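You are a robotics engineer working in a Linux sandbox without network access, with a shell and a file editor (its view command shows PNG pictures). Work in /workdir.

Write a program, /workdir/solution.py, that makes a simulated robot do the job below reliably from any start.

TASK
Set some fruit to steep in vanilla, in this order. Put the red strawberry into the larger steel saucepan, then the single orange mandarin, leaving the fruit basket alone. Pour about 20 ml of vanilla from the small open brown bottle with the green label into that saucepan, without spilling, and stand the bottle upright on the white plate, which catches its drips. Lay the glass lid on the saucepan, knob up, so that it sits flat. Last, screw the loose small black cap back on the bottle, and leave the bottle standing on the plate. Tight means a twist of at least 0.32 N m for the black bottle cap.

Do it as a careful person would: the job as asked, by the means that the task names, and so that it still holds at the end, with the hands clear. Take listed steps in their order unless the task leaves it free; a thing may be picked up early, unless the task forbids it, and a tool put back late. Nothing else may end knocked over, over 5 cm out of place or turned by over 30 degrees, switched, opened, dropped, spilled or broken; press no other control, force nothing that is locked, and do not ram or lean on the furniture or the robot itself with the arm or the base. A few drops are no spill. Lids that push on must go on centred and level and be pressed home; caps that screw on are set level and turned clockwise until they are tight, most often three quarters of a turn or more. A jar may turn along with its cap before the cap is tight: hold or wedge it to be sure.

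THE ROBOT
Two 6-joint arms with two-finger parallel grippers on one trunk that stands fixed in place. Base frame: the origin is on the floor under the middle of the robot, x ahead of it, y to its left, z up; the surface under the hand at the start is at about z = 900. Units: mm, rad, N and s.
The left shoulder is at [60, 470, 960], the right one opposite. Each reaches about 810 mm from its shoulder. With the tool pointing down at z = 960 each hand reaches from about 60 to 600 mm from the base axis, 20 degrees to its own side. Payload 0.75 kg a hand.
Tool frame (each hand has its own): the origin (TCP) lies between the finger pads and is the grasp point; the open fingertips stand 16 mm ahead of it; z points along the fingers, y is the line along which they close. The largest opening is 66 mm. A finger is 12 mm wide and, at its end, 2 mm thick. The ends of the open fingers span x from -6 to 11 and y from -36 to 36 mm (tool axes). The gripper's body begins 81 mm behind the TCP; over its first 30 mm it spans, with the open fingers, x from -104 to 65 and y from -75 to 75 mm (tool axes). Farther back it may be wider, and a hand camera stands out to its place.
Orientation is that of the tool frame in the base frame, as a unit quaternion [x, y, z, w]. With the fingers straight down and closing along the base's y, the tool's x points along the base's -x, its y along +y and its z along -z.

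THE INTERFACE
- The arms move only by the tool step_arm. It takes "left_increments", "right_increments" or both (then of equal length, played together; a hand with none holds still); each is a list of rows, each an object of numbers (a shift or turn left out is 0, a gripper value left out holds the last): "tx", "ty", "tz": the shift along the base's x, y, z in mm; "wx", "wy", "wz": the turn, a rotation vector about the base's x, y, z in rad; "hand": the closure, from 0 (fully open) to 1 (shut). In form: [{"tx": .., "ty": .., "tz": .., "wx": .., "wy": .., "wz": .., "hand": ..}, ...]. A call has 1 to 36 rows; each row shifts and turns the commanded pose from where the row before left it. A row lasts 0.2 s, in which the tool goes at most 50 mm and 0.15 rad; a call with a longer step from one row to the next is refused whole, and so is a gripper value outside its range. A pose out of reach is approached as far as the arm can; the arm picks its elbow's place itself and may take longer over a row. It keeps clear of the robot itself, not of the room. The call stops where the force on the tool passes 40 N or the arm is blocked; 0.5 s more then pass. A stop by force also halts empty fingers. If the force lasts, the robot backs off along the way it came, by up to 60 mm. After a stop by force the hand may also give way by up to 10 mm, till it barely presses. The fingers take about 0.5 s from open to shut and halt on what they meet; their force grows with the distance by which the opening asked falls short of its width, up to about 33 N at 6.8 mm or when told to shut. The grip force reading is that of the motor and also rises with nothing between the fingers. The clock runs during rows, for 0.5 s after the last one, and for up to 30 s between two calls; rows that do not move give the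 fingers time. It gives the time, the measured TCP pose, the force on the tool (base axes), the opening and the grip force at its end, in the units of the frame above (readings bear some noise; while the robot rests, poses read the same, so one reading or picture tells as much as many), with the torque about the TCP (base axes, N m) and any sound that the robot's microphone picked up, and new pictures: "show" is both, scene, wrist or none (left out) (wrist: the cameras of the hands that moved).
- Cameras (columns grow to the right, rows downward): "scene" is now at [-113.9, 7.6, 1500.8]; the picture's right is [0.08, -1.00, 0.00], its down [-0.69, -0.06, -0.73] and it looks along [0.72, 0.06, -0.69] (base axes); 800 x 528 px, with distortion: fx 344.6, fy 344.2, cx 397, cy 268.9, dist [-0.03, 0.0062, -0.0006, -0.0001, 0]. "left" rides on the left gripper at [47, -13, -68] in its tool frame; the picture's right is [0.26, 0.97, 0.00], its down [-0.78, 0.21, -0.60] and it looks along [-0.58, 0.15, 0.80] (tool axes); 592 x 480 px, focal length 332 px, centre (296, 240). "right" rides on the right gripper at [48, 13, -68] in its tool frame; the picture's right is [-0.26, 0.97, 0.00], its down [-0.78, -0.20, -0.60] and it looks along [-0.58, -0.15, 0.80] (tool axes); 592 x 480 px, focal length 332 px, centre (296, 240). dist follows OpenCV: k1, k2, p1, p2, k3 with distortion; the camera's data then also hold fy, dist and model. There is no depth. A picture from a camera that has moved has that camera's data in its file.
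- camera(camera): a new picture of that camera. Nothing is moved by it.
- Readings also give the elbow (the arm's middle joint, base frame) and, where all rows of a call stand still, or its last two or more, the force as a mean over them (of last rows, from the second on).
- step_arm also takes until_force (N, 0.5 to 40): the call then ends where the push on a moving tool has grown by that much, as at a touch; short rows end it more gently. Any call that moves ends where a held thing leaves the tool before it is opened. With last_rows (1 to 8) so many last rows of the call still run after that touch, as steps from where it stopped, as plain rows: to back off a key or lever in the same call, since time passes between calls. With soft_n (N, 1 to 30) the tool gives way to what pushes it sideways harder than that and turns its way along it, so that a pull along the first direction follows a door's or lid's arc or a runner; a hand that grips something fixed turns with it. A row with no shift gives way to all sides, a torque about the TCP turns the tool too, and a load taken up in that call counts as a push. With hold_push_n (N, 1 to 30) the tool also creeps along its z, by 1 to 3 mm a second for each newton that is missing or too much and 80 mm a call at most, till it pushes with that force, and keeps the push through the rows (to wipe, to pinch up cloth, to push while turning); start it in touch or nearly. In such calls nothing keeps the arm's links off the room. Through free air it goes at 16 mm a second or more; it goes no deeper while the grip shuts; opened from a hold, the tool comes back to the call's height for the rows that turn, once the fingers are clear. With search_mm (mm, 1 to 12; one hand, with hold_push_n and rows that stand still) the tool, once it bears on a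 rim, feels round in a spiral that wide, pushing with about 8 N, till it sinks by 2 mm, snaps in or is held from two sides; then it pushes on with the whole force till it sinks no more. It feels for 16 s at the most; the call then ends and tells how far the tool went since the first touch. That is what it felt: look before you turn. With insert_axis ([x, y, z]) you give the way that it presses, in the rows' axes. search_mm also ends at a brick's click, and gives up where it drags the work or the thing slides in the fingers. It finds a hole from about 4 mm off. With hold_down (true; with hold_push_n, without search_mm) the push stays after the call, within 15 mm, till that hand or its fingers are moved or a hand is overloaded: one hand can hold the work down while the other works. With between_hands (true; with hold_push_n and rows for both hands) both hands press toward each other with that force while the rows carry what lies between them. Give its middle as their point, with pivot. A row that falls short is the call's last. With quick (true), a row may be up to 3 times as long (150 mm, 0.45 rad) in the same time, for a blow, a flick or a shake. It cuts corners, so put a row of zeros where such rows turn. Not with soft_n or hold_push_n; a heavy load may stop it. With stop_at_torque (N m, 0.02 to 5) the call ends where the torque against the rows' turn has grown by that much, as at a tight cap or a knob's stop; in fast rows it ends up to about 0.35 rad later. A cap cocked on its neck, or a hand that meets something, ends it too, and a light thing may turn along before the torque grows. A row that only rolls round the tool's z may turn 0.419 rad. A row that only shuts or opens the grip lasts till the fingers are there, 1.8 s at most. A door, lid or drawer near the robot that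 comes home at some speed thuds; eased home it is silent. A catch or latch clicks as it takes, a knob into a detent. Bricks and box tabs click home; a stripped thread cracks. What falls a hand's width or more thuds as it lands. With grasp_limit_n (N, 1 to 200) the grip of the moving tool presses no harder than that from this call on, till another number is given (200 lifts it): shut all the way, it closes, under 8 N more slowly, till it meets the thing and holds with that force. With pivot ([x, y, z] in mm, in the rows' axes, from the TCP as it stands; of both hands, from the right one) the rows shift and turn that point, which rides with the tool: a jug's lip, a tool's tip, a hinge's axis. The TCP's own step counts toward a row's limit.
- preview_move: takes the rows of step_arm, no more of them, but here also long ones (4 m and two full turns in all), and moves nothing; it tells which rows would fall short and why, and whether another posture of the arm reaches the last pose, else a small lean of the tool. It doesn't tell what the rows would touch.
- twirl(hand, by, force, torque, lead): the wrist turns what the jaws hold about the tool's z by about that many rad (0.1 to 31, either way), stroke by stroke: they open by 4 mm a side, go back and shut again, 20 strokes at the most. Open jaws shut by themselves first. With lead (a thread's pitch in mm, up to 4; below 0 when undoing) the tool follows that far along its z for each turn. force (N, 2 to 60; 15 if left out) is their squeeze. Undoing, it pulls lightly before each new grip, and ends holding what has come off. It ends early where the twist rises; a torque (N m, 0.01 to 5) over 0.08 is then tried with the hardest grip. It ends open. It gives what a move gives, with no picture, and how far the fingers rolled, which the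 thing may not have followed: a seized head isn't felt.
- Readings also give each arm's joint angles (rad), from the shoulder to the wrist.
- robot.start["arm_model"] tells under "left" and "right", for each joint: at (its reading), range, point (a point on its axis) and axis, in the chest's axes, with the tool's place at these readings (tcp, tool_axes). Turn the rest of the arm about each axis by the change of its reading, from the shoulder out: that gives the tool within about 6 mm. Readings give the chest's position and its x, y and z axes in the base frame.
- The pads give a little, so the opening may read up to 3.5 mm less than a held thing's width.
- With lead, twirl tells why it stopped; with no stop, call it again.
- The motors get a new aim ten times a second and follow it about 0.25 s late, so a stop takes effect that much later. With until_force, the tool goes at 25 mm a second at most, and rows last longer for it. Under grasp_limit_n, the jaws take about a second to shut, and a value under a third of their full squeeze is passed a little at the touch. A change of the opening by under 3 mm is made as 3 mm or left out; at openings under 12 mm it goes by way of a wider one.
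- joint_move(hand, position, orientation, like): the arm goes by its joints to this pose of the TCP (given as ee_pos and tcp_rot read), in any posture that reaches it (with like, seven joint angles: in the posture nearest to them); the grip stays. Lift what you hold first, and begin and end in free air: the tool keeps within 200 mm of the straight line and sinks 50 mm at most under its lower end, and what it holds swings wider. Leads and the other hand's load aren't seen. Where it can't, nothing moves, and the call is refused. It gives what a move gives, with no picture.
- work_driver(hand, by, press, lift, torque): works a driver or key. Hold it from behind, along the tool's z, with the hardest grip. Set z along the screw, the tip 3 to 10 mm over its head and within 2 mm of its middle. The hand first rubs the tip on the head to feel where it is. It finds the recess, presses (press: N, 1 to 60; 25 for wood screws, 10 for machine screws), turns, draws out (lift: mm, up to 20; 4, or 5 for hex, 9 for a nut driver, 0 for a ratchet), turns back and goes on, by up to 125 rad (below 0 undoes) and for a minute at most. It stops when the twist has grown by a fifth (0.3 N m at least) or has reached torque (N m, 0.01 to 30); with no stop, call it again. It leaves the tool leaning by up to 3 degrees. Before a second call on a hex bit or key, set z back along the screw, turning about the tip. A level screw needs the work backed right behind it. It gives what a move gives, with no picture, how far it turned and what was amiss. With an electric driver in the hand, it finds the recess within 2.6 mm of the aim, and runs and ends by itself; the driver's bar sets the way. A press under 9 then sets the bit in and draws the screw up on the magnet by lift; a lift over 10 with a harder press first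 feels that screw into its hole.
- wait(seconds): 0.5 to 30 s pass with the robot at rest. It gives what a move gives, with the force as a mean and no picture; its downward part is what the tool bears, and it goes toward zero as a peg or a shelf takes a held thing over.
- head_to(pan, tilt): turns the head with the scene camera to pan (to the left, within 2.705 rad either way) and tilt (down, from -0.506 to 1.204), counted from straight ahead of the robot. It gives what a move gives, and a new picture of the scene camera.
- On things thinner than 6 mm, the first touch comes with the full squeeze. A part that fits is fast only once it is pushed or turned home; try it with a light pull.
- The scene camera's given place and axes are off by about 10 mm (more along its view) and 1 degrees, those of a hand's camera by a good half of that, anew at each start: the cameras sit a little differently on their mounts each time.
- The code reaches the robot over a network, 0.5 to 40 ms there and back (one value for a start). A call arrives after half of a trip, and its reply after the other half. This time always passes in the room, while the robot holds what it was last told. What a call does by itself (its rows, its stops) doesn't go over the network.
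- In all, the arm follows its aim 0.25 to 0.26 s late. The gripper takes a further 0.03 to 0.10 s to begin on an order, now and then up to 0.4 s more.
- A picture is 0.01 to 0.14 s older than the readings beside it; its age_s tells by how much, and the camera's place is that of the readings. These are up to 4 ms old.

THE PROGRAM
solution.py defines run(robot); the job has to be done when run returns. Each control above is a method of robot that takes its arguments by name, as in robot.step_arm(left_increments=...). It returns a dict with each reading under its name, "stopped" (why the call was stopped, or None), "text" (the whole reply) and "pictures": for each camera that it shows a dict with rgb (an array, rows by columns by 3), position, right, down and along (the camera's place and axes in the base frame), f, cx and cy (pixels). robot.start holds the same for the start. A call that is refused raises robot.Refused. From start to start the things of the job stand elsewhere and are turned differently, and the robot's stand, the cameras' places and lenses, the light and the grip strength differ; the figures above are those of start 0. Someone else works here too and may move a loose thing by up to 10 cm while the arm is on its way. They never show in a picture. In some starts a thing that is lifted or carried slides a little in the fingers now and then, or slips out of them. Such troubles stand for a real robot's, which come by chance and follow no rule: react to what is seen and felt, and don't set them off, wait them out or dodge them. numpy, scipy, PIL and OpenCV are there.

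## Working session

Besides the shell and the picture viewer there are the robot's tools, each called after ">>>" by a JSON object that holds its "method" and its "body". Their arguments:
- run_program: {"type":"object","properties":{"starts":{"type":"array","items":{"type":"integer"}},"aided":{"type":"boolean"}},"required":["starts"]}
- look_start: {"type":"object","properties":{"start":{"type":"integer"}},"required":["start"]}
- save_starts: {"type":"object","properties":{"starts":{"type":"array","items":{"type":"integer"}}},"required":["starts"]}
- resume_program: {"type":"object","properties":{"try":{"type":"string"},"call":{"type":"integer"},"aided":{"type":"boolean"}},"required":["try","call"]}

Start 0 reads:
time: 0.0
left_ee_pos: [299.9, 470.6, 1158.1]
left_tcp_rot: [0.001, 1.0, 0.0, -0.004]
left_contact_force: [0.2, -0.5, -0.1]
left_moment: [0.03, -0.06, 0.04]
left_gripper_width: 66.0
left_grip_force: 0.1
left_joint angles: [-0.002, -0.337, 0.0, 1.587, 0.0, 1.902, -0.003]
left_elbow: [16.9, 469.9, 1263.1]
right_ee_pos: [300.4, -469.8, 1158.0]
right_tcp_rot: [-0.001, 1.0, 0.001, -0.004]
right_contact_force: [-0.3, -0.4, 0.3]
right_moment: [-0.04, -0.01, 0.01]
right_gripper_width: 66.0
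right_grip_force: 0.1
right_joint angles: [0.0, -0.335, 0.0, 1.585, 0.002, 1.902, -0.002]
right_elbow: [17.0, -470.1, 1262.9]
chest position: [-0.1, -0.0, 960.1]
chest axes: [[1.0, 0.0, 0.0], [0.0, 1.0, 0.0], [0.0, 0.0, 1.0]]
head pan, tilt: [0.082, 0.759]
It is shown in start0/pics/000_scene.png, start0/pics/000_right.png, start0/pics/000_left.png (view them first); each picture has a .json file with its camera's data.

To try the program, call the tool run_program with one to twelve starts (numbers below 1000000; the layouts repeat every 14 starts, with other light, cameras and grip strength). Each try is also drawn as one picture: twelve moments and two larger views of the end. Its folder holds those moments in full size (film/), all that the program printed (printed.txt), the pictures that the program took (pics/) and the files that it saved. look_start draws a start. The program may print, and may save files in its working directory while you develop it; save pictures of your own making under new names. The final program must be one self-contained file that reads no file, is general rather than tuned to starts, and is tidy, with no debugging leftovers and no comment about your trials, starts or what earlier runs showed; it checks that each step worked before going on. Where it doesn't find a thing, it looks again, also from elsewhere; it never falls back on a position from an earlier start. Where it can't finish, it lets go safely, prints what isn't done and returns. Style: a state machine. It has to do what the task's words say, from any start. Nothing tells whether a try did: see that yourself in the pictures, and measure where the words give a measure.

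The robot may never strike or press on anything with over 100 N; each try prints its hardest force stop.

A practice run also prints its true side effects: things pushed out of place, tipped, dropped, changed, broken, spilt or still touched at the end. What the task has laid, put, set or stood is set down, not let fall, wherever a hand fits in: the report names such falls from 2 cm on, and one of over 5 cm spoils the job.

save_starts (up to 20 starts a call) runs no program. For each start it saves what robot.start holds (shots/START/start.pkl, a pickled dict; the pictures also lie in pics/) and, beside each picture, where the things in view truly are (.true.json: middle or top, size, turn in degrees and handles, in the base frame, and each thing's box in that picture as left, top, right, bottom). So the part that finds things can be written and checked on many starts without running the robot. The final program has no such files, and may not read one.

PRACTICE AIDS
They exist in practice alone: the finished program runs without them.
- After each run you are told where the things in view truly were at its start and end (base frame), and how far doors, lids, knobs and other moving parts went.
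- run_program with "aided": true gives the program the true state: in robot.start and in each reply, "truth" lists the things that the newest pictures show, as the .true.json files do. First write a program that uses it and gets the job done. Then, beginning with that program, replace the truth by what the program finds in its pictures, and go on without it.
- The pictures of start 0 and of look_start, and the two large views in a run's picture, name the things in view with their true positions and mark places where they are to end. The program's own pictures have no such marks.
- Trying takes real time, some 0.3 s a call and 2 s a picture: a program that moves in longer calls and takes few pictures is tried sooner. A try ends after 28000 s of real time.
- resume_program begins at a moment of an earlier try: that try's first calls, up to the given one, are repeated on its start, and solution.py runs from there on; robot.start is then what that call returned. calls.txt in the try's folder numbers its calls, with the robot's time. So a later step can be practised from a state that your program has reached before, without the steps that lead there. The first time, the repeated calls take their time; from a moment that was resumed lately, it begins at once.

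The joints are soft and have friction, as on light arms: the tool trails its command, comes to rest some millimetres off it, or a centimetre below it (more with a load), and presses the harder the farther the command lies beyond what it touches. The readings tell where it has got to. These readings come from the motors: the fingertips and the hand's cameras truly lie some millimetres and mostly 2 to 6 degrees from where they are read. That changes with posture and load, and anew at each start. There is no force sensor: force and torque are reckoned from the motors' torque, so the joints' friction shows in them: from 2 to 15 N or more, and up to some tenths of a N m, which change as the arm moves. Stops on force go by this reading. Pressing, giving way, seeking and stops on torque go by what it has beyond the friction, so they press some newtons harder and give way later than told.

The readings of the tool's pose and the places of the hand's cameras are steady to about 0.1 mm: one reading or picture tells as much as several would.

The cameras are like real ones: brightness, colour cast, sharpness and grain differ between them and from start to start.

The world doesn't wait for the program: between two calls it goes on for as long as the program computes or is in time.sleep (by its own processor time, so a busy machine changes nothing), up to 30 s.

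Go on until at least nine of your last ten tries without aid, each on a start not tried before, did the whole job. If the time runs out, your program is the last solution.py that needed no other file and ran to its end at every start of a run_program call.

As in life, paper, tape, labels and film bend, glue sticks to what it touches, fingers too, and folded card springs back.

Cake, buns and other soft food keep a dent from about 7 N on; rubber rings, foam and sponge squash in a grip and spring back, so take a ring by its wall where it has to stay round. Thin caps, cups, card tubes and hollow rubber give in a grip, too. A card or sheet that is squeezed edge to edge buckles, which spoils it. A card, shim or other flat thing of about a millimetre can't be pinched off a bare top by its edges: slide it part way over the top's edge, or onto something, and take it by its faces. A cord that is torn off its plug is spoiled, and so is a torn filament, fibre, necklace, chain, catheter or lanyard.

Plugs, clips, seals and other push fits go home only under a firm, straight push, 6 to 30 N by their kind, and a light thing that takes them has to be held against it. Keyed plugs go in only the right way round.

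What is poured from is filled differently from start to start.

```bash
cd /workdir; ls -laR . | head -50; cat start0/pics/*.json; nproc; free -g; python3 -c "import cv2, scipy, numpy, sys; print(cv2.__version__, scipy.__version__, numpy.__version__, sys.version)"
```

```text
.:
total 16
drwxr-xr-x  4 agent agent 4096 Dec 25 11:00 .
drwxr-xr-x 22 root  root  4096 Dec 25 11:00 ..
drwxr-xr-x  2 agent agent 4096 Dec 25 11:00 pics
drwxr-xr-x  3 agent agent 4096 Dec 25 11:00 start0

./pics:
total 8
drwxr-xr-x 2 agent agent 4096 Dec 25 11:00 .
drwxr-xr-x 4 agent agent 4096 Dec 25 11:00 ..

./start0:
total 12
drwxr-xr-x 3 agent agent 4096 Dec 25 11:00 .
drwxr-xr-x 4 agent agent 4096 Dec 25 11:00 ..
drwxr-xr-x 2 agent agent 4096 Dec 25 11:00 pics

./start0/pics:
total 1516
drwxr-xr-x 2 agent agent   4096 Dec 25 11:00 .
drwxr-xr-x 3 agent agent   4096 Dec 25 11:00 ..
-rw-r--r-- 1 agent agent    194 Jan  1  1970 000_left.json
-rw-r--r-- 1 agent agent 485153 Jan  1  1970 000_left.png
-rw-r--r-- 1 agent agent    199 Jan  1  1970 000_right.json
-rw-r--r-- 1 agent agent 507995 Jan  1  1970 000_right.png
-rw-r--r-- 1 agent agent    273 Jan  1  1970 000_scene.json
-rw-r--r-- 1 agent agent 529932 Jan  1  1970 000_scene.png
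{"position": [253.5, 459.1, 1225.6], "right": [-0.255, 0.967, 0.0013], "down": [0.7807, 0.2051, 0.5902], "along": [0.5704, 0.1515, -0.8073], "f": 331.9, "cx": 296.0, "cy": 240.0, "age_s": 0.094}{"position": [253.7, -457.3, 1226.2], "right": [0.2542, 0.9672, -0.0014], "down": [0.7809, -0.2044, 0.5903], "along": [0.5706, -0.1511, -0.8073], "f": 331.9, "cx": 296.0, "cy": 240.0, "age_s": 0.111}{"position": [-113.9, 7.6, 1500.8], "right": [0.0815, -0.9967, 0.0], "down": [-0.6861, -0.0561, -0.7253], "along": [0.7229, 0.0591, -0.6884], "f": 344.6, "cx": 397.0, "cy": 268.9, "fy": 344.2, "dist": [-0.03, 0.0062, -0.0006, -0.0001, 0], "model": "radial", "age_s": 0.114}2
               total        used        free      shared  buff/cache   available
Mem:               3           0           3           0           0           3
Swap:              0           0           0
4.12.0 1.16.1 2.3.5 3.13.15 (main, Aug  5 2026, 12:25:43) [GCC 15.3.0]
```

View /workdir/start0/pics/000_scene.png

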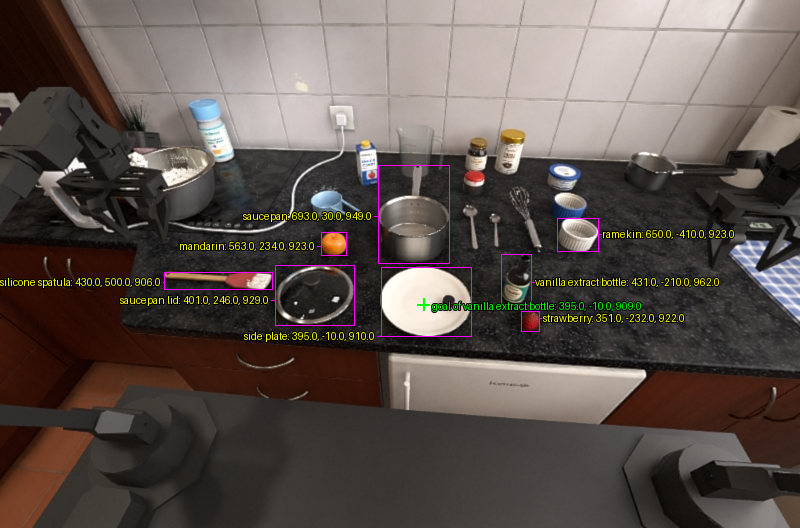

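View /workdir/start0/pics/000_right.png

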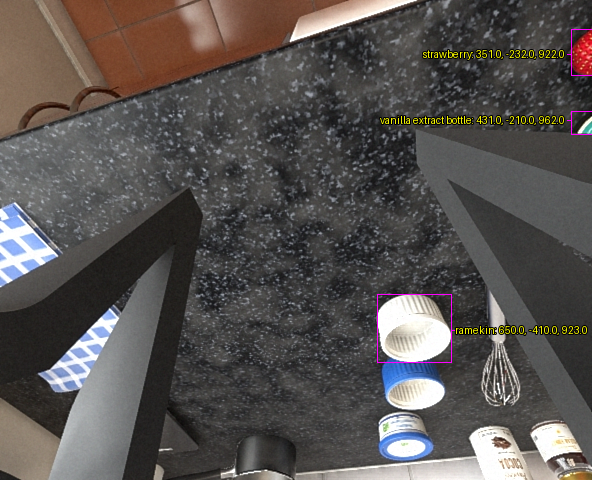

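View /workdir/start0/pics/000_left.png

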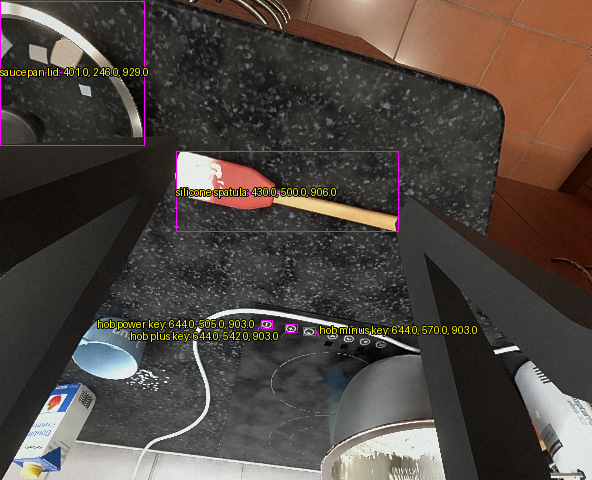

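>>> {"method": "save_starts", "body": {"starts": [0,1,2,3,4,5,6,7,8,9,10,11,12,13,14,15,16,17,18,19]}}

```text
shots/0: start.pkl, pics/000_scene.true.json, pics/000_right.true.json, pics/000_left.true.json
shots/1: start.pkl, pics/000_scene.true.json, pics/000_right.true.json, pics/000_left.true.json
shots/2: start.pkl, pics/000_scene.true.json, pics/000_right.true.json, pics/000_left.true.json
shots/3: start.pkl, pics/000_scene.true.json, pics/000_right.true.json, pics/000_left.true.json
shots/4: start.pkl, pics/000_scene.true.json, pics/000_right.true.json, pics/000_left.true.json
shots/5: start.pkl, pics/000_scene.true.json, pics/000_right.true.json, pics/000_left.true.json
shots/6: start.pkl, pics/000_scene.true.json, pics/000_right.true.json, pics/000_left.true.json
shots/7: start.pkl, pics/000_scene.true.json, pics/000_right.true.json, pics/000_left.true.json
shots/8: start.pkl, pics/000_scene.true.json, pics/000_right.true.json, pics/000_left.true.json
shots/9: start.pkl, pics/000_scene.true.json, pics/000_right.true.json, pics/000_left.true.json
shots/10: start.pkl, pics/000_scene.true.json, pics/000_right.true.json, pics/000_left.true.json
shots/11: start.pkl, pics/000_scene.true.json, pics/000_right.true.json, pics/000_left.true.json
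shots/12: start.pkl, pics/000_scene.true.json, pics/000_right.true.json, pics/000_left.true.json
shots/13: start.pkl, pics/000_scene.true.json, pics/000_right.true.json, pics/000_left.true.json
shots/14: start.pkl, pics/000_scene.true.json, pics/000_right.true.json, pics/000_left.true.json
shots/15: start.pkl, pics/000_scene.true.json, pics/000_right.true.json, pics/000_left.true.json
shots/16: start.pkl, pics/000_scene.true.json, pics/000_right.true.json, pics/000_left.true.json
shots/17: start.pkl, pics/000_scene.true.json, pics/000_right.true.json, pics/000_left.true.json
shots/18: start.pkl, pics/000_scene.true.json, pics/000_right.true.json, pics/000_left.true.json
shots/19: start.pkl, pics/000_scene.true.json, pics/000_right.true.json, pics/000_left.true.json
```

```bash
cd /workdir; ls -R shots/0; cat shots/0/pics/000_scene.true.json; echo; cat shots/0/pics/000_left.true.json; echo; python3 -c "
import pickle, pprint
s=pickle.load(open('shots/0/start.pkl','rb'))
for k,v in s.items():
    if k=='pictures':
        for c,p in v.items():
            print(c,{kk:(vv if kk!='rgb' else vv.shape) for kk,vv in p.items()})
    else:
        print(k, v)
"
```

```text
shots/0:
pics
start.pkl

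shots/0/pics:
000_left.json
000_left.png
000_left.true.json
000_right.json
000_right.png
000_right.true.json
000_scene.json
000_scene.png
000_scene.true.json
{"time_s": 0.0, "things": [{"name": "strawberry", "centre": [351.0, -232.0, 922.0], "size": [35.0, 39.0, 44.0], "yaw": 55.0, "tilt": 0, "foot_top_z": [900.0, 944.0], "box": [521, 311, 539, 331]}, {"name": "saucepan", "centre": [693.0, 30.0, 949.0], "size": [344.0, 178.0, 97.0], "yaw": 0.0, "tilt": 0, "foot_top_z": [900.0, 997.0], "handles": [[803.0, 30.0, 985.0]], "box": [378, 165, 449, 263]}, {"name": "mandarin", "centre": [563.0, 234.0, 923.0], "size": [62.0, 62.0, 46.0], "yaw": -156.0, "tilt": 0, "foot_top_z": [900.0, 946.0], "box": [321, 232, 346, 255]}, {"name": "vanilla extract bottle", "centre": [431.0, -210.0, 962.0], "size": [49.0, 49.0, 124.0], "yaw": -119.0, "tilt": 0, "foot_top_z": [900.0, 1023.0], "box": [501, 254, 531, 305]}, {"name": "side plate", "centre": [395.0, -10.0, 910.0], "size": [200.0, 197.0, 20.0], "yaw": -90.0, "tilt": 0, "foot_top_z": [900.0, 920.0], "box": [381, 267, 471, 336]}, {"name": "saucepan lid", "centre": [401.0, 246.0, 929.0], "size": [180.0, 180.0, 58.0], "yaw": -12.0, "tilt": 0, "foot_top_z": [900.0, 958.0], "handles": [[401.0, 246.0, 952.0]], "box": [275, 265, 354, 325]}, {"name": "silicone spatula", "centre": [430.0, 500.0, 906.0], "size": [266.0, 54.0, 13.0], "yaw": -90.0, "tilt": 0, "foot_top_z": [900.0, 913.0], "handles": [[430.0, 549.0, 907.0]], "box": [164, 272, 272, 289]}, {"name": "hob power key", "centre": [644.0, 505.0, 903.0], "handles": [[644.0, 505.0, 904.0]], "moves": "slides", "axis": [0.0, 0.0, -1.0], "now": -0.0, "shut_open": [0.0, 2.0]}, {"name": "ramekin", "centre": [650.0, -410.0, 923.0], "size": [90.0, 88.0, 46.0], "yaw": -90.0, "tilt": 0, "foot_top_z": [900.0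, 946.0], "box": [557, 218, 598, 251]}, {"name": "hob plus key", "centre": [644.0, 542.0, 903.0], "handles": [[644.0, 542.0, 904.0]], "moves": "slides", "axis": [0.0, 0.0, -1.0], "now": -0.0, "shut_open": [0.0, 2.0]}, {"name": "hob minus key", "centre": [644.0, 570.0, 903.0], "handles": [[644.0, 570.0, 904.0]], "moves": "slides", "axis": [0.0, 0.0, -1.0], "now": -0.0, "shut_open": [0.0, 2.0]}]}
{"time_s": 0.0, "things": [{"name": "strawberry", "centre": [351.0, -232.0, 922.0], "size": [35.0, 39.0, 44.0], "yaw": 55.0, "tilt": 0, "foot_top_z": [900.0, 944.0]}, {"name": "saucepan", "centre": [693.0, 30.0, 949.0], "size": [344.0, 178.0, 97.0], "yaw": 0.0, "tilt": 0, "foot_top_z": [900.0, 997.0], "handles": [[803.0, 30.0, 985.0]]}, {"name": "mandarin", "centre": [563.0, 234.0, 923.0], "size": [62.0, 62.0, 46.0], "yaw": -156.0, "tilt": 0, "foot_top_z": [900.0, 946.0]}, {"name": "vanilla extract bottle", "centre": [431.0, -210.0, 962.0], "size": [49.0, 49.0, 124.0], "yaw": -119.0, "tilt": 0, "foot_top_z": [900.0, 1023.0]}, {"name": "side plate", "centre": [395.0, -10.0, 910.0], "size": [200.0, 197.0, 20.0], "yaw": -90.0, "tilt": 0, "foot_top_z": [900.0, 920.0]}, {"name": "saucepan lid", "centre": [401.0, 246.0, 929.0], "size": [180.0, 180.0, 58.0], "yaw": -12.0, "tilt": 0, "foot_top_z": [900.0, 958.0], "handles": [[401.0, 246.0, 952.0]], "box": [0, 1, 144, 145]}, {"name": "silicone spatula", "centre": [430.0, 500.0, 906.0], "size": [266.0, 54.0, 13.0], "yaw": -90.0, "tilt": 0, "foot_top_z": [900.0, 913.0], "handles": [[430.0, 549.0, 907.0]], "box": [176, 151, 398, 231]}, {"name": "hob power key", "centre": [644.0, 505.0, 903.0], "handles": [[644.0, 505.0, 904.0]], "moves": "slides", "axis": [0.0, 0.0, -1.0], "now": -0.0, "shut_open": [0.0, 2.0], "box": [261, 320, 272, 328]}, {"name":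 "ramekin", "centre": [650.0, -410.0, 923.0], "size": [90.0, 88.0, 46.0], "yaw": -90.0, "tilt": 0, "foot_top_z": [900.0, 946.0]}, {"name": "hob plus key", "centre": [644.0, 542.0, 903.0], "handles": [[644.0, 542.0, 904.0]], "moves": "slides", "axis": [0.0, 0.0, -1.0], "now": -0.0, "shut_open": [0.0, 2.0], "box": [285, 324, 297, 332]}, {"name": "hob minus key", "centre": [644.0, 570.0, 903.0], "handles": [[644.0, 570.0, 904.0]], "moves": "slides", "axis": [0.0, 0.0, -1.0], "now": -0.0, "shut_open": [0.0, 2.0], "box": [303, 327, 315, 335]}]}
stopped None
text time: 0.0
left_ee_pos: [299.9, 470.6, 1158.1]
left_tcp_rot: [0.001, 1.0, 0.0, -0.004]
left_contact_force: [0.2, -0.5, -0.1]
left_moment: [0.03, -0.06, 0.04]
left_gripper_width: 66.0
left_grip_force: 0.1
left_joint angles: [-0.002, -0.337, 0.0, 1.587, 0.0, 1.902, -0.003]
left_elbow: [16.9, 469.9, 1263.1]
right_ee_pos: [300.4, -469.8, 1158.0]
right_tcp_rot: [-0.001, 1.0, 0.001, -0.004]
right_contact_force: [-0.3, -0.4, 0.3]
right_moment: [-0.04, -0.01, 0.01]
right_gripper_width: 66.0
right_grip_force: 0.1
right_joint angles: [0.0, -0.335, 0.0, 1.585, 0.002, 1.902, -0.002]
right_elbow: [17.0, -470.1, 1262.9]
chest position: [-0.1, -0.0, 960.1]
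chest axes: [[1.0, 0.0, 0.0], [0.0, 1.0, 0.0], [0.0, 0.0, 1.0]]
head pan, tilt: [0.082, 0.759]
time 0.0
left_ee_pos [299.9, 470.6, 1158.1]
left_tcp_rot [0.001, 1.0, 0.0, -0.004]
left_contact_force [0.2, -0.5, -0.1]
left_moment [0.03, -0.06, 0.04]
left_gripper_width 66.0
left_grip_force 0.1
left_joint angles [-0.002, -0.337, 0.0, 1.587, 0.0, 1.902, -0.003]
left_elbow [16.9, 469.9, 1263.1]
right_ee_pos [300.4, -469.8, 1158.0]
right_tcp_rot [-0.001, 1.0, 0.001, -0.004]
right_contact_force [-0.3, -0.4, 0.3]
right_moment [-0.04, -0.01, 0.01]
right_gripper_width 66.0
right_grip_force 0.1
right_joint angles [0.0, -0.335, 0.0, 1.585, 0.002, 1.902, -0.002]
right_elbow [17.0, -470.1, 1262.9]
chest position [-0.1, -0.0, 960.1]
chest axes [[1.0, 0.0, 0.0], [0.0, 1.0, 0.0], [0.0, 0.0, 1.0]]
head pan, tilt [0.082, 0.759]
scene {'position': array([-113.9,    7.6, 1500.8]), 'right': array([ 0.0815, -0.9967,  0.    ]), 'down': array([-0.6861, -0.0561, -0.7253]), 'along': array([ 0.7229,  0.0591, -0.6884]), 'f': 344.6, 'cx': 397.0, 'cy': 268.9, 'fy': 344.2, 'dist': array([-0.03  ,  0.0062, -0.0006, -0.0001,  0.    ]), 'model': 'radial', 'age_s': 0.114, 'rgb': (528, 800, 3)}
right {'position': array([ 253.7, -457.3, 1226.2]), 'right': array([ 0.2542,  0.9672, -0.0014]), 'down': array([ 0.7809, -0.2044,  0.5903]), 'along': array([ 0.5706, -0.1511, -0.8073]), 'f': 331.9, 'cx': 296.0, 'cy': 240.0, 'age_s': 0.111, 'rgb': (480, 592, 3)}
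left {'position': array([ 253.5,  459.1, 1225.6]), 'right': array([-0.255 ,  0.967 ,  0.0013]), 'down': array([0.7807, 0.2051, 0.5902]), 'along': array([ 0.5704,  0.1515, -0.8073]), 'f': 331.9, 'cx': 296.0, 'cy': 240.0, 'age_s': 0.094, 'rgb': (480, 592, 3)}
arm_model {'left': {'at': [-0.00209, -0.33685, 0.0, 1.58563, 0.00052, 1.90171, -0.00384], 'range': [[-3.05433, 3.05433], [-1.81514, 1.22173], [0.0, 0.0], [0.03491, 3.10669], [-3.05433, 3.05433], [-1.8326, 2.19911], [-3.05433, 3.05433]], 'point': [[60.0, 470.0, -48.0], [60.0, 470.0, 0.0], [60.0, 470.0, 0.0], [17.1, 469.9, 302.8], [206.8, 470.3, 366.1], [301.7, 470.5, 397.7], [300.7, 470.4, 293.0]], 'axis': [[0.0, 0.0, -1.0], [-0.002, 1.0, 0.0], [0.0, 0.0, 0.0], [-0.002, 1.0, 0.0], [-0.9486, -0.0019, -0.3164], [-0.0018, 1.0, -0.0005], [0.009, 0.0006, 1.0]], 'slides': [False, False, False, False, False, False, False], 'tcp': [299.9, 470.4, 198.0], 'tool_axes': [[-1.0, 0.0012, 0.0082], [0.0012, 1.0, -0.0006], [-0.0082, -0.0006, -1.0]]}, 'right': {'at': [0.00017, -0.33545, 0.0, 1.58424, 0.00122, 1.90189, -0.00227], 'range': [[-3.05433, 3.05433], [-1.81514, 1.22173], [0.0, 0.0], [0.03491, 3.10669], [-3.05433, 3.05433], [-1.8326, 2.19911], [-3.05433, 3.05433]], 'point': [[60.0, -470.0, -48.1], [60.0, -470.0, 0.0], [60.0, -470.0, 0.0], [17.5, -470.0, 302.9], [207.2, -470.0, 366.2], [302.1, -470.0, 397.8], [301.1, -469.9, 293.1]], 'axis': [[0.0, 0.0, 1.0], [-0.0001, 1.0, 0.0], [0.0, 0.0, 0.0], [-0.0001, 1.0, 0.0], [0.9486, 0.0001, 0.3165], [-0.0005, 1.0, 0.0012], [-0.009, 0.0011, -1.0]], 'slides': [False, False, False, False, False, False, False], 'tcp': [300.3, -469.7, 198.1], 'tool_axes': [[-1.0, -0.0019, 0.0082], [-0.0019, 1.0, 0.0012], [-0.0082, 0.0011, -1.0]]}}
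```

```bash
cd /workdir; python3 -c "
import json,pickle
import numpy as np
for i in range(20):
    t=json.load(open(f'shots/{i}/pics/000_scene.true.json'))
    s=pickle.load(open(f'shots/{i}/start.pkl','rb'))
    print('start',i,'cam',s['pictures']['scene']['position'],s['head pan, tilt'],s['chest position'], s['left_ee_pos'], s['right_ee_pos'], s['pictures']['scene']['f'], s['pictures']['left']['f'])
    for th in t['things']:
        if 'hob' in th['name']: continue
        print('   ',th['name'],th['centre'],th.get('size'),th.get('yaw'),th.get('tilt'),th.get('foot_top_z'),th.get('handles'))
"
python3 -c "
from PIL import Image
for k in range(4):
    W=Image.new('RGB',(1600,1056))
    for j in range(4):
        i=k*4+j
        W.paste(Image.open(f'/workdir/shots/{i}/pics/000_scene.png'),((j%2)*800,(j//2)*528))
    W.save(f'/tmp/m{k}.png')
"
```

```text
start 0 cam [-113.9    7.6 1500.8] [0.082, 0.759] [-0.1, -0.0, 960.1] [299.9, 470.6, 1158.1] [300.4, -469.8, 1158.0] 344.6 331.9
    strawberry [351.0, -232.0, 922.0] [35.0, 39.0, 44.0] 55.0 0 [900.0, 944.0] None
    saucepan [693.0, 30.0, 949.0] [344.0, 178.0, 97.0] 0.0 0 [900.0, 997.0] [[803.0, 30.0, 985.0]]
    mandarin [563.0, 234.0, 923.0] [62.0, 62.0, 46.0] -156.0 0 [900.0, 946.0] None
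    vanilla extract bottle [431.0, -210.0, 962.0] [49.0, 49.0, 124.0] -119.0 0 [900.0, 1023.0] None
    side plate [395.0, -10.0, 910.0] [200.0, 197.0, 20.0] -90.0 0 [900.0, 920.0] None
    saucepan lid [401.0, 246.0, 929.0] [180.0, 180.0, 58.0] -12.0 0 [900.0, 958.0] [[401.0, 246.0, 952.0]]
    silicone spatula [430.0, 500.0, 906.0] [266.0, 54.0, 13.0] -90.0 0 [900.0, 913.0] [[430.0, 549.0, 907.0]]
    ramekin [650.0, -410.0, 923.0] [90.0, 88.0, 46.0] -90.0 0 [900.0, 946.0] None
start 1 cam [-113.5   11.8 1502.3] [0.126, 0.744] [-0.2, -0.1, 960.0] [288.9, 205.4, 1200.1] [300.4, -470.1, 1158.1] 333.1 331.9
    strawberry [339.0, -162.0, 922.0] [35.0, 39.0, 44.0] 32.0 0 [900.0, 944.0] None
    saucepan [714.0, 128.0, 949.0] [344.0, 178.0, 97.0] -7.0 0 [900.0, 997.0] [[822.0, 114.0, 985.0]]
    mandarin [580.0, 300.0, 923.0] [62.0, 62.0, 46.0] -90.0 0 [900.0, 946.0] None
    vanilla extract bottle [408.0, -121.0, 962.0] [49.0, 49.0, 124.0] 107.0 0 [900.0, 1023.0] None
    side plate [373.0, 76.0, 910.0] [200.0, 197.0, 20.0] 176.0 0 [900.0, 920.0] None
    saucepan lid [399.0, 334.0, 929.0] [180.0, 180.0, 58.0] 1.0 0 [900.0, 958.0] [[399.0, 334.0, 952.0]]
    black bottle cap [321.0, 80.0, 914.0] [27.0, 27.0, 16.0] 176.0 0 [906.0, 922.0] None
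start 2 cam [-117.9   16.5 1496.2] [0.183, 0.81] [-0.1, -0.0, 959.9] [297.1, 294.5, 1201.0] [300.6, -470.1, 1158.6] 412.2 331.9
    strawberry [374.0, 39.0, 922.0] [35.0, 39.0, 44.0] -143.0 0 [900.0, 944.0] None
    saucepan [693.0, 230.0, 949.0] [344.0, 178.0, 97.0] 0.0 0 [900.0, 997.0] [[803.0, 230.0, 985.0]]
    mandarin [556.0, 432.0, 923.0] [62.0, 62.0, 46.0] -91.0 0 [900.0, 946.0] None
    vanilla extract bottle [485.0, -83.0, 962.0] [49.0, 49.0, 124.0] 14.0 0 [900.0, 1023.0] None
    side plate [395.0, 190.0, 910.0] [200.0, 197.0, 20.0] -90.0 0 [900.0, 920.0] None
    saucepan lid [420.0, 400.0, 929.0] [180.0, 180.0, 58.0] -90.0 0 [900.0, 958.0] [[420.0, 400.0, 952.0]]
    black bottle cap [395.0, 138.0, 914.0] [27.0, 27.0, 16.0] -90.0 0 [906.0, 922.0] None
    tea towel [520.0, -728.0, 903.0] None None None None None
start 3 cam [-112.4    7.8 1503.6] [0.082, 0.73] [-0.2, 0.0, 960.0] [300.0, 469.9, 1158.2] [300.3, -469.7, 1158.6] 384.0 331.9
    strawberry [320.0, -243.0, 922.0] [35.0, 39.0, 44.0] -131.0 0 [900.0, 944.0] None
    saucepan [693.0, 30.0, 949.0] [344.0, 178.0, 97.0] 0.0 0 [900.0, 997.0] [[803.0, 30.0, 985.0]]
    mandarin [566.0, 181.0, 923.0] [62.0, 62.0, 46.0] 89.0 0 [900.0, 946.0] None
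    vanilla extract bottle [500.0, -159.0, 962.0] [49.0, 49.0, 124.0] 170.0 0 [900.0, 1023.0] None
    side plate [395.0, -10.0, 910.0] [200.0, 197.0, 20.0] -90.0 0 [900.0, 920.0] None
    saucepan lid [371.0, 237.0, 929.0] [180.0, 180.0, 58.0] 81.0 0 [900.0, 958.0] [[371.0, 237.0, 952.0]]
    silicone spatula [430.0, 500.0, 906.0] [266.0, 54.0, 13.0] -90.0 0 [900.0, 913.0] [[430.0, 549.0, 907.0]]
    ramekin [650.0, -410.0, 923.0] [90.0, 88.0, 46.0] -90.0 0 [900.0, 946.0] None
start 4 cam [-108.7    2.1 1510.1] [0.023, 0.661] [0.1, 0.0, 959.9] [300.0, 470.1, 1158.2] [300.5, -470.4, 1158.2] 391.2 331.9
    strawberry [427.0, -158.0, 922.0] [35.0, 39.0, 44.0] -178.0 0 [900.0, 944.0] None
    saucepan [693.0, 30.0, 949.0] [344.0, 178.0, 97.0] 0.0 0 [900.0, 997.0] [[803.0, 30.0, 985.0]]
    mandarin [580.0, 200.0, 923.0] [62.0, 62.0, 46.0] -90.0 0 [900.0, 946.0] None
    vanilla extract bottle [509.0, -198.0, 962.0] [49.0, 49.0, 124.0] -155.0 0 [900.0, 1023.0] None
    side plate [395.0, -10.0, 910.0] [200.0, 197.0, 20.0] -90.0 0 [900.0, 920.0] None
    saucepan lid [441.0, 251.0, 929.0] [180.0, 180.0, 58.0] 87.0 0 [900.0, 958.0] [[441.0, 251.0, 952.0]]
    silicone spatula [430.0, 500.0, 906.0] [266.0, 54.0, 13.0] -90.0 0 [900.0, 913.0] [[430.0, 549.0, 907.0]]
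    ramekin [650.0, -410.0, 923.0] [90.0, 88.0, 46.0] -90.0 0 [900.0, 946.0] None
start 5 cam [-112.7   13.7 1504.1] [0.145, 0.724] [0.1, 0.0, 960.0] [300.6, 470.1, 1158.4] [256.0, -137.2, 1200.2] 359.1 331.9
    strawberry [297.0, -224.0, 922.0] [35.0, 39.0, 44.0] -14.0 0 [900.0, 944.0] None
    saucepan [693.0, 30.0, 949.0] [344.0, 178.0, 97.0] 0.0 0 [900.0, 997.0] [[803.0, 30.0, 985.0]]
    mandarin [563.0, 228.0, 923.0] [62.0, 62.0, 46.0] -78.0 0 [900.0, 946.0] None
    vanilla extract bottle [460.0, -255.0, 962.0] [49.0, 49.0, 124.0] -167.0 0 [900.0, 1023.0] None
    side plate [373.0, -12.0, 910.0] [200.0, 197.0, 20.0] 4.0 0 [900.0, 920.0] None
    saucepan lid [383.0, 231.0, 929.0] [180.0, 180.0, 58.0] 80.0 0 [900.0, 958.0] [[383.0, 231.0, 952.0]]
    silicone spatula [430.0, 500.0, 906.0] [266.0, 54.0, 13.0] -90.0 0 [900.0, 913.0] [[430.0, 549.0, 907.0]]
    black bottle cap [425.0, -8.0, 914.0] [27.0, 27.0, 16.0] 4.0 0 [906.0, 922.0] None
    back right ring key [644.0, 607.0, 903.0] None None None None [[644.0, 607.0, 904.0]]
start 6 cam [-112.6   24.5 1508.5] [0.253, 0.679] [0.1, 0.0, 960.0] [300.5, 470.1, 1157.7] [300.3, -470.1, 1157.9] 398.9 331.9
    strawberry [356.0, -222.0, 922.0] [35.0, 39.0, 44.0] -83.0 0 [900.0, 944.0] None
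    saucepan [693.0, 80.0, 949.0] [344.0, 178.0, 97.0] 0.0 0 [900.0, 997.0] [[803.0, 80.0, 985.0]]
    mandarin [555.0, 316.0, 923.0] [62.0, 62.0, 46.0] -46.0 0 [900.0, 946.0] None
    vanilla extract bottle [525.0, -216.0, 962.0] [49.0, 49.0, 124.0] 75.0 0 [900.0, 1023.0] None
    side plate [360.0, 42.0, 910.0] [200.0, 197.0, 20.0] 92.0 0 [900.0, 920.0] None
    saucepan lid [387.0, 278.0, 929.0] [180.0, 180.0, 58.0] -170.0 0 [900.0, 958.0] [[387.0, 278.0, 952.0]]
    silicone spatula [430.0, 550.0, 906.0] [266.0, 54.0, 13.0] -90.0 0 [900.0, 913.0] [[430.0, 599.0, 907.0]]
    ramekin [650.0, -360.0, 923.0] [90.0, 88.0, 46.0] -90.0 0 [900.0, 946.0] None
    top baking drawer [495.0, 415.0, 756.0] None None None None [[269.0, 415.0, 782.0]]
    black bottle cap [358.0, 94.0, 914.0] [27.0, 27.0, 16.0] 92.0 0 [906.0, 922.0] None
start 7 cam [-112.4   -9.3 1503.7] [-0.098, 0.73] [0.1, 0.2, 959.9] [300.6, 470.0, 1197.0] [257.8, -133.6, 1200.3] 421.7 331.9
    strawberry [329.0, -232.0, 922.0] [35.0, 39.0, 44.0] 114.0 0 [900.0, 944.0] None
    saucepan [698.0, 15.0, 949.0] [344.0, 178.0, 97.0] -1.0 0 [900.0, 997.0] [[807.0, 14.0, 985.0]]
    mandarin [556.0, 245.0, 923.0] [62.0, 62.0, 46.0] 94.0 0 [900.0, 946.0] None
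    vanilla extract bottle [470.0, -316.0, 962.0] [49.0, 49.0, 124.0] 145.0 0 [900.0, 1023.0] None
    side plate [377.0, -18.0, 910.0] [200.0, 197.0, 20.0] 177.0 0 [900.0, 920.0] None
    saucepan lid [400.0, 228.0, 929.0] [180.0, 180.0, 58.0] -5.0 0 [900.0, 958.0] [[400.0, 228.0, 952.0]]
    black bottle cap [325.0, -15.0, 914.0] [27.0, 27.0, 16.0] 177.0 0 [906.0, 922.0] None
    silicone spatula [430.0, 500.0, 906.0] [266.0, 54.0, 13.0] -90.0 0 [900.0, 913.0] [[430.0, 549.0, 907.0]]
start 8 cam [-120.     6.8 1491.4] [0.079, 0.862] [0.1, 0.1, 960.2] [301.1, 469.6, 1197.0] [251.7, -143.4, 1200.1] 364.3 331.9
    strawberry [424.0, -285.0, 922.0] [35.0, 39.0, 44.0] -128.0 0 [900.0, 944.0] None
    saucepan [693.0, -20.0, 949.0] [344.0, 178.0, 97.0] 0.0 0 [900.0, 997.0] [[802.0, -20.0, 985.0]]
    mandarin [569.0, 125.0, 923.0] [62.0, 62.0, 46.0] 4.0 0 [900.0, 946.0] None
    vanilla extract bottle [541.0, -335.0, 962.0] [49.0, 49.0, 124.0] 170.0 0 [900.0, 1023.0] None
    side plate [373.0, -114.0, 910.0] [200.0, 197.0, 20.0] 18.0 0 [900.0, 920.0] None
    saucepan lid [390.0, 205.0, 929.0] [180.0, 180.0, 58.0] 176.0 0 [900.0, 958.0] [[390.0, 205.0, 952.0]]
    silicone spatula [430.0, 450.0, 906.0] [266.0, 54.0, 13.0] -90.0 0 [900.0, 913.0] [[430.0, 499.0, 907.0]]
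    black bottle cap [422.0, -98.0, 914.0] [27.0, 27.0, 16.0] 18.0 0 [906.0, 922.0] None
start 9 cam [-121.6   -1.9 1488.9] [-0.021, 0.892] [-0.1, -0.0, 960.1] [300.2, 469.7, 1157.7] [300.7, -469.9, 1157.8] 328.6 331.9
    strawberry [294.0, -306.0, 922.0] [35.0, 39.0, 44.0] -5.0 0 [900.0, 944.0] None
    saucepan [693.0, -20.0, 949.0] [344.0, 178.0, 97.0] 0.0 0 [900.0, 997.0] [[803.0, -20.0, 985.0]]
    mandarin [563.0, 222.0, 923.0] [62.0, 62.0, 46.0] 162.0 0 [900.0, 946.0] None
    vanilla extract bottle [545.0, -209.0, 962.0] [49.0, 49.0, 124.0] -132.0 0 [900.0, 1023.0] None
    side plate [395.0, -60.0, 910.0] [200.0, 197.0, 20.0] -90.0 0 [900.0, 920.0] None
    saucepan lid [362.0, 186.0, 929.0] [180.0, 180.0, 58.0] -171.0 0 [900.0, 958.0] [[362.0, 186.0, 952.0]]
    silicone spatula [430.0, 450.0, 906.0] [266.0, 54.0, 13.0] -90.0 0 [900.0, 913.0] [[430.0, 499.0, 907.0]]
    ramekin [650.0, -460.0, 923.0] [90.0, 88.0, 46.0] -90.0 0 [900.0, 946.0] None
    back right ring key [644.0, 557.0, 903.0] None None None None [[644.0, 557.0, 904.0]]
    front right ring key [644.0, 583.0, 903.0] None None None None [[644.0, 583.0, 904.0]]
    black bottle cap [395.0, -112.0, 914.0] [27.0, 27.0, 16.0] -90.0 0 [906.0, 922.0] None
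    back left ring key [644.0, 609.0, 903.0] None None None None [[644.0, 609.0, 904.0]]
start 10 cam [-118.7    7.6 1493.2] [0.086, 0.843] [0.1, 0.0, 960.0] [300.6, 469.9, 1194.8] [254.0, -140.1, 1199.6] 358.4 331.9
    strawberry [452.0, -222.0, 922.0] [35.0, 39.0, 44.0] 25.0 0 [900.0, 944.0] None
    saucepan [693.0, 30.0, 949.0] [344.0, 178.0, 97.0] 0.0 0 [900.0, 997.0] [[803.0, 30.0, 985.0]]
    mandarin [560.0, 188.0, 923.0] [62.0, 62.0, 46.0] 16.0 0 [900.0, 946.0] None
    vanilla extract bottle [529.0, -199.0, 962.0] [49.0, 49.0, 124.0] 172.0 0 [900.0, 1023.0] None
    side plate [395.0, -10.0, 910.0] [200.0, 197.0, 20.0] -90.0 0 [900.0, 920.0] None
    saucepan lid [365.0, 228.0, 929.0] [180.0, 180.0, 58.0] 87.0 0 [900.0, 958.0] [[365.0, 228.0, 952.0]]
    silicone spatula [430.0, 500.0, 906.0] [266.0, 54.0, 13.0] -90.0 0 [900.0, 913.0] [[430.0, 549.0, 907.0]]
    black bottle cap [395.0, -62.0, 914.0] [27.0, 27.0, 16.0] -90.0 0 [906.0, 922.0] None
start 11 cam [-111.9   11.1 1505. ] [0.117, 0.714] [-0.1, -0.0, 960.0] [250.8, 146.6, 1200.5] [300.5, -470.0, 1158.2] 424.3 331.9
    strawberry [315.0, -209.0, 922.0] [35.0, 39.0, 44.0] 55.0 0 [900.0, 944.0] None
    saucepan [692.0, 95.0, 949.0] [344.0, 178.0, 97.0] 3.0 0 [900.0, 997.0] [[801.0, 100.0, 985.0]]
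    mandarin [568.0, 267.0, 923.0] [62.0, 62.0, 46.0] 99.0 0 [900.0, 946.0] None
    vanilla extract bottle [443.0, -152.0, 962.0] [49.0, 49.0, 124.0] 158.0 0 [900.0, 1023.0] None
    side plate [374.0, 5.0, 910.0] [200.0, 197.0, 20.0] -178.0 0 [900.0, 920.0] None
    saucepan lid [403.0, 299.0, 929.0] [180.0, 180.0, 58.0] 174.0 0 [900.0, 958.0] [[403.0, 299.0, 952.0]]
    black bottle cap [322.0, 4.0, 914.0] [27.0, 27.0, 16.0] -179.0 0 [906.0, 922.0] None
    ramekin [650.0, -360.0, 923.0] [90.0, 88.0, 46.0] -90.0 0 [900.0, 946.0] None
start 12 cam [-119.3   23.1 1496.3] [0.257, 0.808] [0.1, 0.1, 960.0] [300.6, 470.1, 1196.7] [250.9, -146.0, 1200.0] 321.0 331.9
    strawberry [412.0, -211.0, 922.0] [35.0, 39.0, 44.0] -156.0 0 [900.0, 944.0] None
    saucepan [693.0, 30.0, 949.0] [344.0, 178.0, 97.0] 0.0 0 [900.0, 997.0] [[803.0, 30.0, 985.0]]
    mandarin [551.0, 203.0, 923.0] [62.0, 62.0, 46.0] 80.0 0 [900.0, 946.0] None
    vanilla extract bottle [480.0, -210.0, 962.0] [49.0, 49.0, 124.0] 73.0 0 [900.0, 1023.0] None
    side plate [371.0, -1.0, 910.0] [200.0, 197.0, 20.0] 94.0 0 [900.0, 920.0] None
    saucepan lid [376.0, 243.0, 929.0] [180.0, 180.0, 58.0] -5.0 0 [900.0, 958.0] [[376.0, 243.0, 952.0]]
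    silicone spatula [430.0, 500.0, 906.0] [266.0, 54.0, 13.0] -90.0 0 [900.0, 913.0] [[430.0, 549.0, 907.0]]
    black bottle cap [367.0, 51.0, 914.0] [27.0, 27.0, 16.0] 94.0 0 [906.0, 922.0] None
start 13 cam [-121.8    8.1 1489.1] [0.094, 0.888] [0.1, 0.2, 959.8] [257.5, 134.1, 1200.1] [300.8, -470.2, 1158.0] 353.9 331.9
    strawberry [369.0, -250.0, 922.0] [35.0, 39.0, 44.0] 127.0 0 [900.0, 944.0] None
    saucepan [693.0, 80.0, 949.0] [344.0, 178.0, 97.0] 0.0 0 [900.0, 997.0] [[803.0, 80.0, 985.0]]
    mandarin [569.0, 277.0, 923.0] [62.0, 62.0, 46.0] 92.0 0 [900.0, 946.0] None
    vanilla extract bottle [414.0, -123.0, 962.0] [49.0, 49.0, 124.0] 6.0 0 [900.0, 1023.0] None
    side plate [393.0, 65.0, 910.0] [200.0, 197.0, 20.0] -175.0 0 [900.0, 920.0] None
    saucepan lid [414.0, 305.0, 929.0] [180.0, 180.0, 58.0] -179.0 0 [900.0, 958.0] [[414.0, 305.0, 952.0]]
    black bottle cap [341.0, 60.0, 914.0] [27.0, 27.0, 16.0] -175.0 0 [906.0, 922.0] None
    ramekin [650.0, -360.0, 923.0] [90.0, 88.0, 46.0] -90.0 0 [900.0, 946.0] None
start 14 cam [-113.4   25.5 1507.5] [0.265, 0.688] [-0.0, -0.0, 960.1] [300.6, 470.5, 1196.5] [257.9, -133.3, 1200.1] 319.6 331.9
    strawberry [351.0, -232.0, 922.0] [35.0, 39.0, 44.0] 55.0 0 [900.0, 944.0] None
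    saucepan [693.0, 30.0, 949.0] [344.0, 178.0, 97.0] 0.0 0 [900.0, 997.0] [[803.0, 30.0, 985.0]]
    mandarin [563.0, 234.0, 923.0] [62.0, 62.0, 46.0] -156.0 0 [900.0, 946.0] None
    vanilla extract bottle [431.0, -210.0, 962.0] [49.0, 49.0, 124.0] -119.0 0 [900.0, 1023.0] None
    side plate [395.0, -10.0, 910.0] [200.0, 197.0, 20.0] -90.0 0 [900.0, 920.0] None
    saucepan lid [401.0, 246.0, 929.0] [180.0, 180.0, 58.0] -12.0 0 [900.0, 958.0] [[401.0, 246.0, 952.0]]
    silicone spatula [430.0, 500.0, 906.0] [266.0, 54.0, 13.0] -90.0 0 [900.0, 913.0] [[430.0, 549.0, 907.0]]
    black bottle cap [395.0, -62.0, 914.0] [27.0, 27.0, 16.0] -90.0 0 [906.0, 922.0] None
start 15 cam [-120.9   24.4 1494.4] [0.276, 0.829] [0.0, -0.3, 960.0] [290.7, 202.2, 1200.0] [300.6, -470.0, 1158.4] 343.7 331.9
    strawberry [339.0, -162.0, 922.0] [35.0, 39.0, 44.0] 32.0 0 [900.0, 944.0] None
    saucepan [714.0, 128.0, 949.0] [344.0, 178.0, 97.0] -7.0 0 [900.0, 997.0] [[822.0, 114.0, 985.0]]
    mandarin [580.0, 300.0, 923.0] [62.0, 62.0, 46.0] -90.0 0 [900.0, 946.0] None
    vanilla extract bottle [408.0, -121.0, 962.0] [49.0, 49.0, 124.0] 107.0 0 [900.0, 1023.0] None
    side plate [373.0, 76.0, 910.0] [200.0, 197.0, 20.0] 176.0 0 [900.0, 920.0] None
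    saucepan lid [399.0, 334.0, 929.0] [180.0, 180.0, 58.0] 1.0 0 [900.0, 958.0] [[399.0, 334.0, 952.0]]
    black bottle cap [321.0, 80.0, 914.0] [27.0, 27.0, 16.0] 176.0 0 [906.0, 922.0] None
start 16 cam [-123.    38.2 1498.8] [0.426, 0.78] [0.2, 0.2, 960.0] [268.9, 230.6, 1200.8] [300.5, -470.2, 1158.4] 331.2 331.9
    strawberry [374.0, 39.0, 922.0] [35.0, 39.0, 44.0] -143.0 0 [900.0, 944.0] None
    saucepan [693.0, 230.0, 949.0] [344.0, 178.0, 97.0] 0.0 0 [900.0, 997.0] [[803.0, 230.0, 985.0]]
    mandarin [556.0, 432.0, 923.0] [62.0, 62.0, 46.0] -91.0 0 [900.0, 946.0] None
    vanilla extract bottle [485.0, -83.0, 962.0] [49.0, 49.0, 124.0] 14.0 0 [900.0, 1023.0] None
    side plate [395.0, 190.0, 910.0] [200.0, 197.0, 20.0] -90.0 0 [900.0, 920.0] None
    saucepan lid [420.0, 400.0, 929.0] [180.0, 180.0, 58.0] -90.0 0 [900.0, 958.0] [[420.0, 400.0, 952.0]]
    black bottle cap [395.0, 138.0, 914.0] [27.0, 27.0, 16.0] -90.0 0 [906.0, 922.0] None
    tea towel [520.0, -728.0, 903.0] None None None None None
start 17 cam [-117.4   -4.1 1494.7] [-0.047, 0.826] [0.1, 0.2, 960.0] [300.9, 470.2, 1197.2] [258.1, -133.3, 1200.4] 434.6 331.9
    strawberry [320.0, -243.0, 922.0] [35.0, 39.0, 44.0] -131.0 0 [900.0, 944.0] None
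    saucepan [693.0, 30.0, 949.0] [344.0, 178.0, 97.0] 0.0 0 [900.0, 997.0] [[803.0, 30.0, 985.0]]
    mandarin [566.0, 181.0, 923.0] [62.0, 62.0, 46.0] 89.0 0 [900.0, 946.0] None
    vanilla extract bottle [500.0, -159.0, 962.0] [49.0, 49.0, 124.0] 170.0 0 [900.0, 1023.0] None
    side plate [395.0, -10.0, 910.0] [200.0, 197.0, 20.0] -90.0 0 [900.0, 920.0] None
    saucepan lid [371.0, 237.0, 929.0] [180.0, 180.0, 58.0] 81.0 0 [900.0, 958.0] [[371.0, 237.0, 952.0]]
    silicone spatula [430.0, 500.0, 906.0] [266.0, 54.0, 13.0] -90.0 0 [900.0, 913.0] [[430.0, 549.0, 907.0]]
    black bottle cap [395.0, -62.0, 914.0] [27.0, 27.0, 16.0] -90.0 0 [906.0, 922.0] None
start 18 cam [-109.6    0.  1508.3] [0.0, 0.681] [0.1, 0.1, 960.0] [300.4, 470.1, 1196.8] [254.7, -138.6, 1200.3] 438.3 331.9
    strawberry [427.0, -158.0, 922.0] [35.0, 39.0, 44.0] -178.0 0 [900.0, 944.0] None
    saucepan [693.0, 30.0, 949.0] [344.0, 178.0, 97.0] 0.0 0 [900.0, 997.0] [[803.0, 30.0, 985.0]]
    mandarin [580.0, 200.0, 923.0] [62.0, 62.0, 46.0] -90.0 0 [900.0, 946.0] None
    vanilla extract bottle [509.0, -198.0, 962.0] [49.0, 49.0, 124.0] -155.0 0 [900.0, 1023.0] None
    side plate [395.0, -10.0, 910.0] [200.0, 197.0, 20.0] -90.0 0 [900.0, 920.0] None
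    saucepan lid [441.0, 251.0, 929.0] [180.0, 180.0, 58.0] 87.0 0 [900.0, 958.0] [[441.0, 251.0, 952.0]]
    silicone spatula [430.0, 500.0, 906.0] [266.0, 54.0, 13.0] -90.0 0 [900.0, 913.0] [[430.0, 549.0, 907.0]]
    black bottle cap [395.0, -62.0, 914.0] [27.0, 27.0, 16.0] -90.0 0 [906.0, 922.0] None
start 19 cam [-118.8    9.5 1493.2] [0.106, 0.843] [-0.0, 0.0, 960.0] [301.1, 470.1, 1198.3] [259.3, -131.1, 1199.2] 344.1 331.9
    strawberry [297.0, -224.0, 922.0] [35.0, 39.0, 44.0] -14.0 0 [900.0, 944.0] None
    saucepan [693.0, 30.0, 949.0] [344.0, 178.0, 97.0] 0.0 0 [900.0, 997.0] [[803.0, 30.0, 985.0]]
    mandarin [563.0, 228.0, 923.0] [62.0, 62.0, 46.0] -78.0 0 [900.0, 946.0] None
    vanilla extract bottle [460.0, -255.0, 962.0] [49.0, 49.0, 124.0] -167.0 0 [900.0, 1023.0] None
    side plate [373.0, -12.0, 910.0] [200.0, 197.0, 20.0] 4.0 0 [900.0, 920.0] None
    saucepan lid [383.0, 231.0, 929.0] [180.0, 180.0, 58.0] 80.0 0 [900.0, 958.0] [[383.0, 231.0, 952.0]]
    silicone spatula [430.0, 500.0, 906.0] [266.0, 54.0, 13.0] -90.0 0 [900.0, 913.0] [[430.0, 549.0, 907.0]]
    black bottle cap [425.0, -8.0, 914.0] [27.0, 27.0, 16.0] 4.0 0 [906.0, 922.0] None
```

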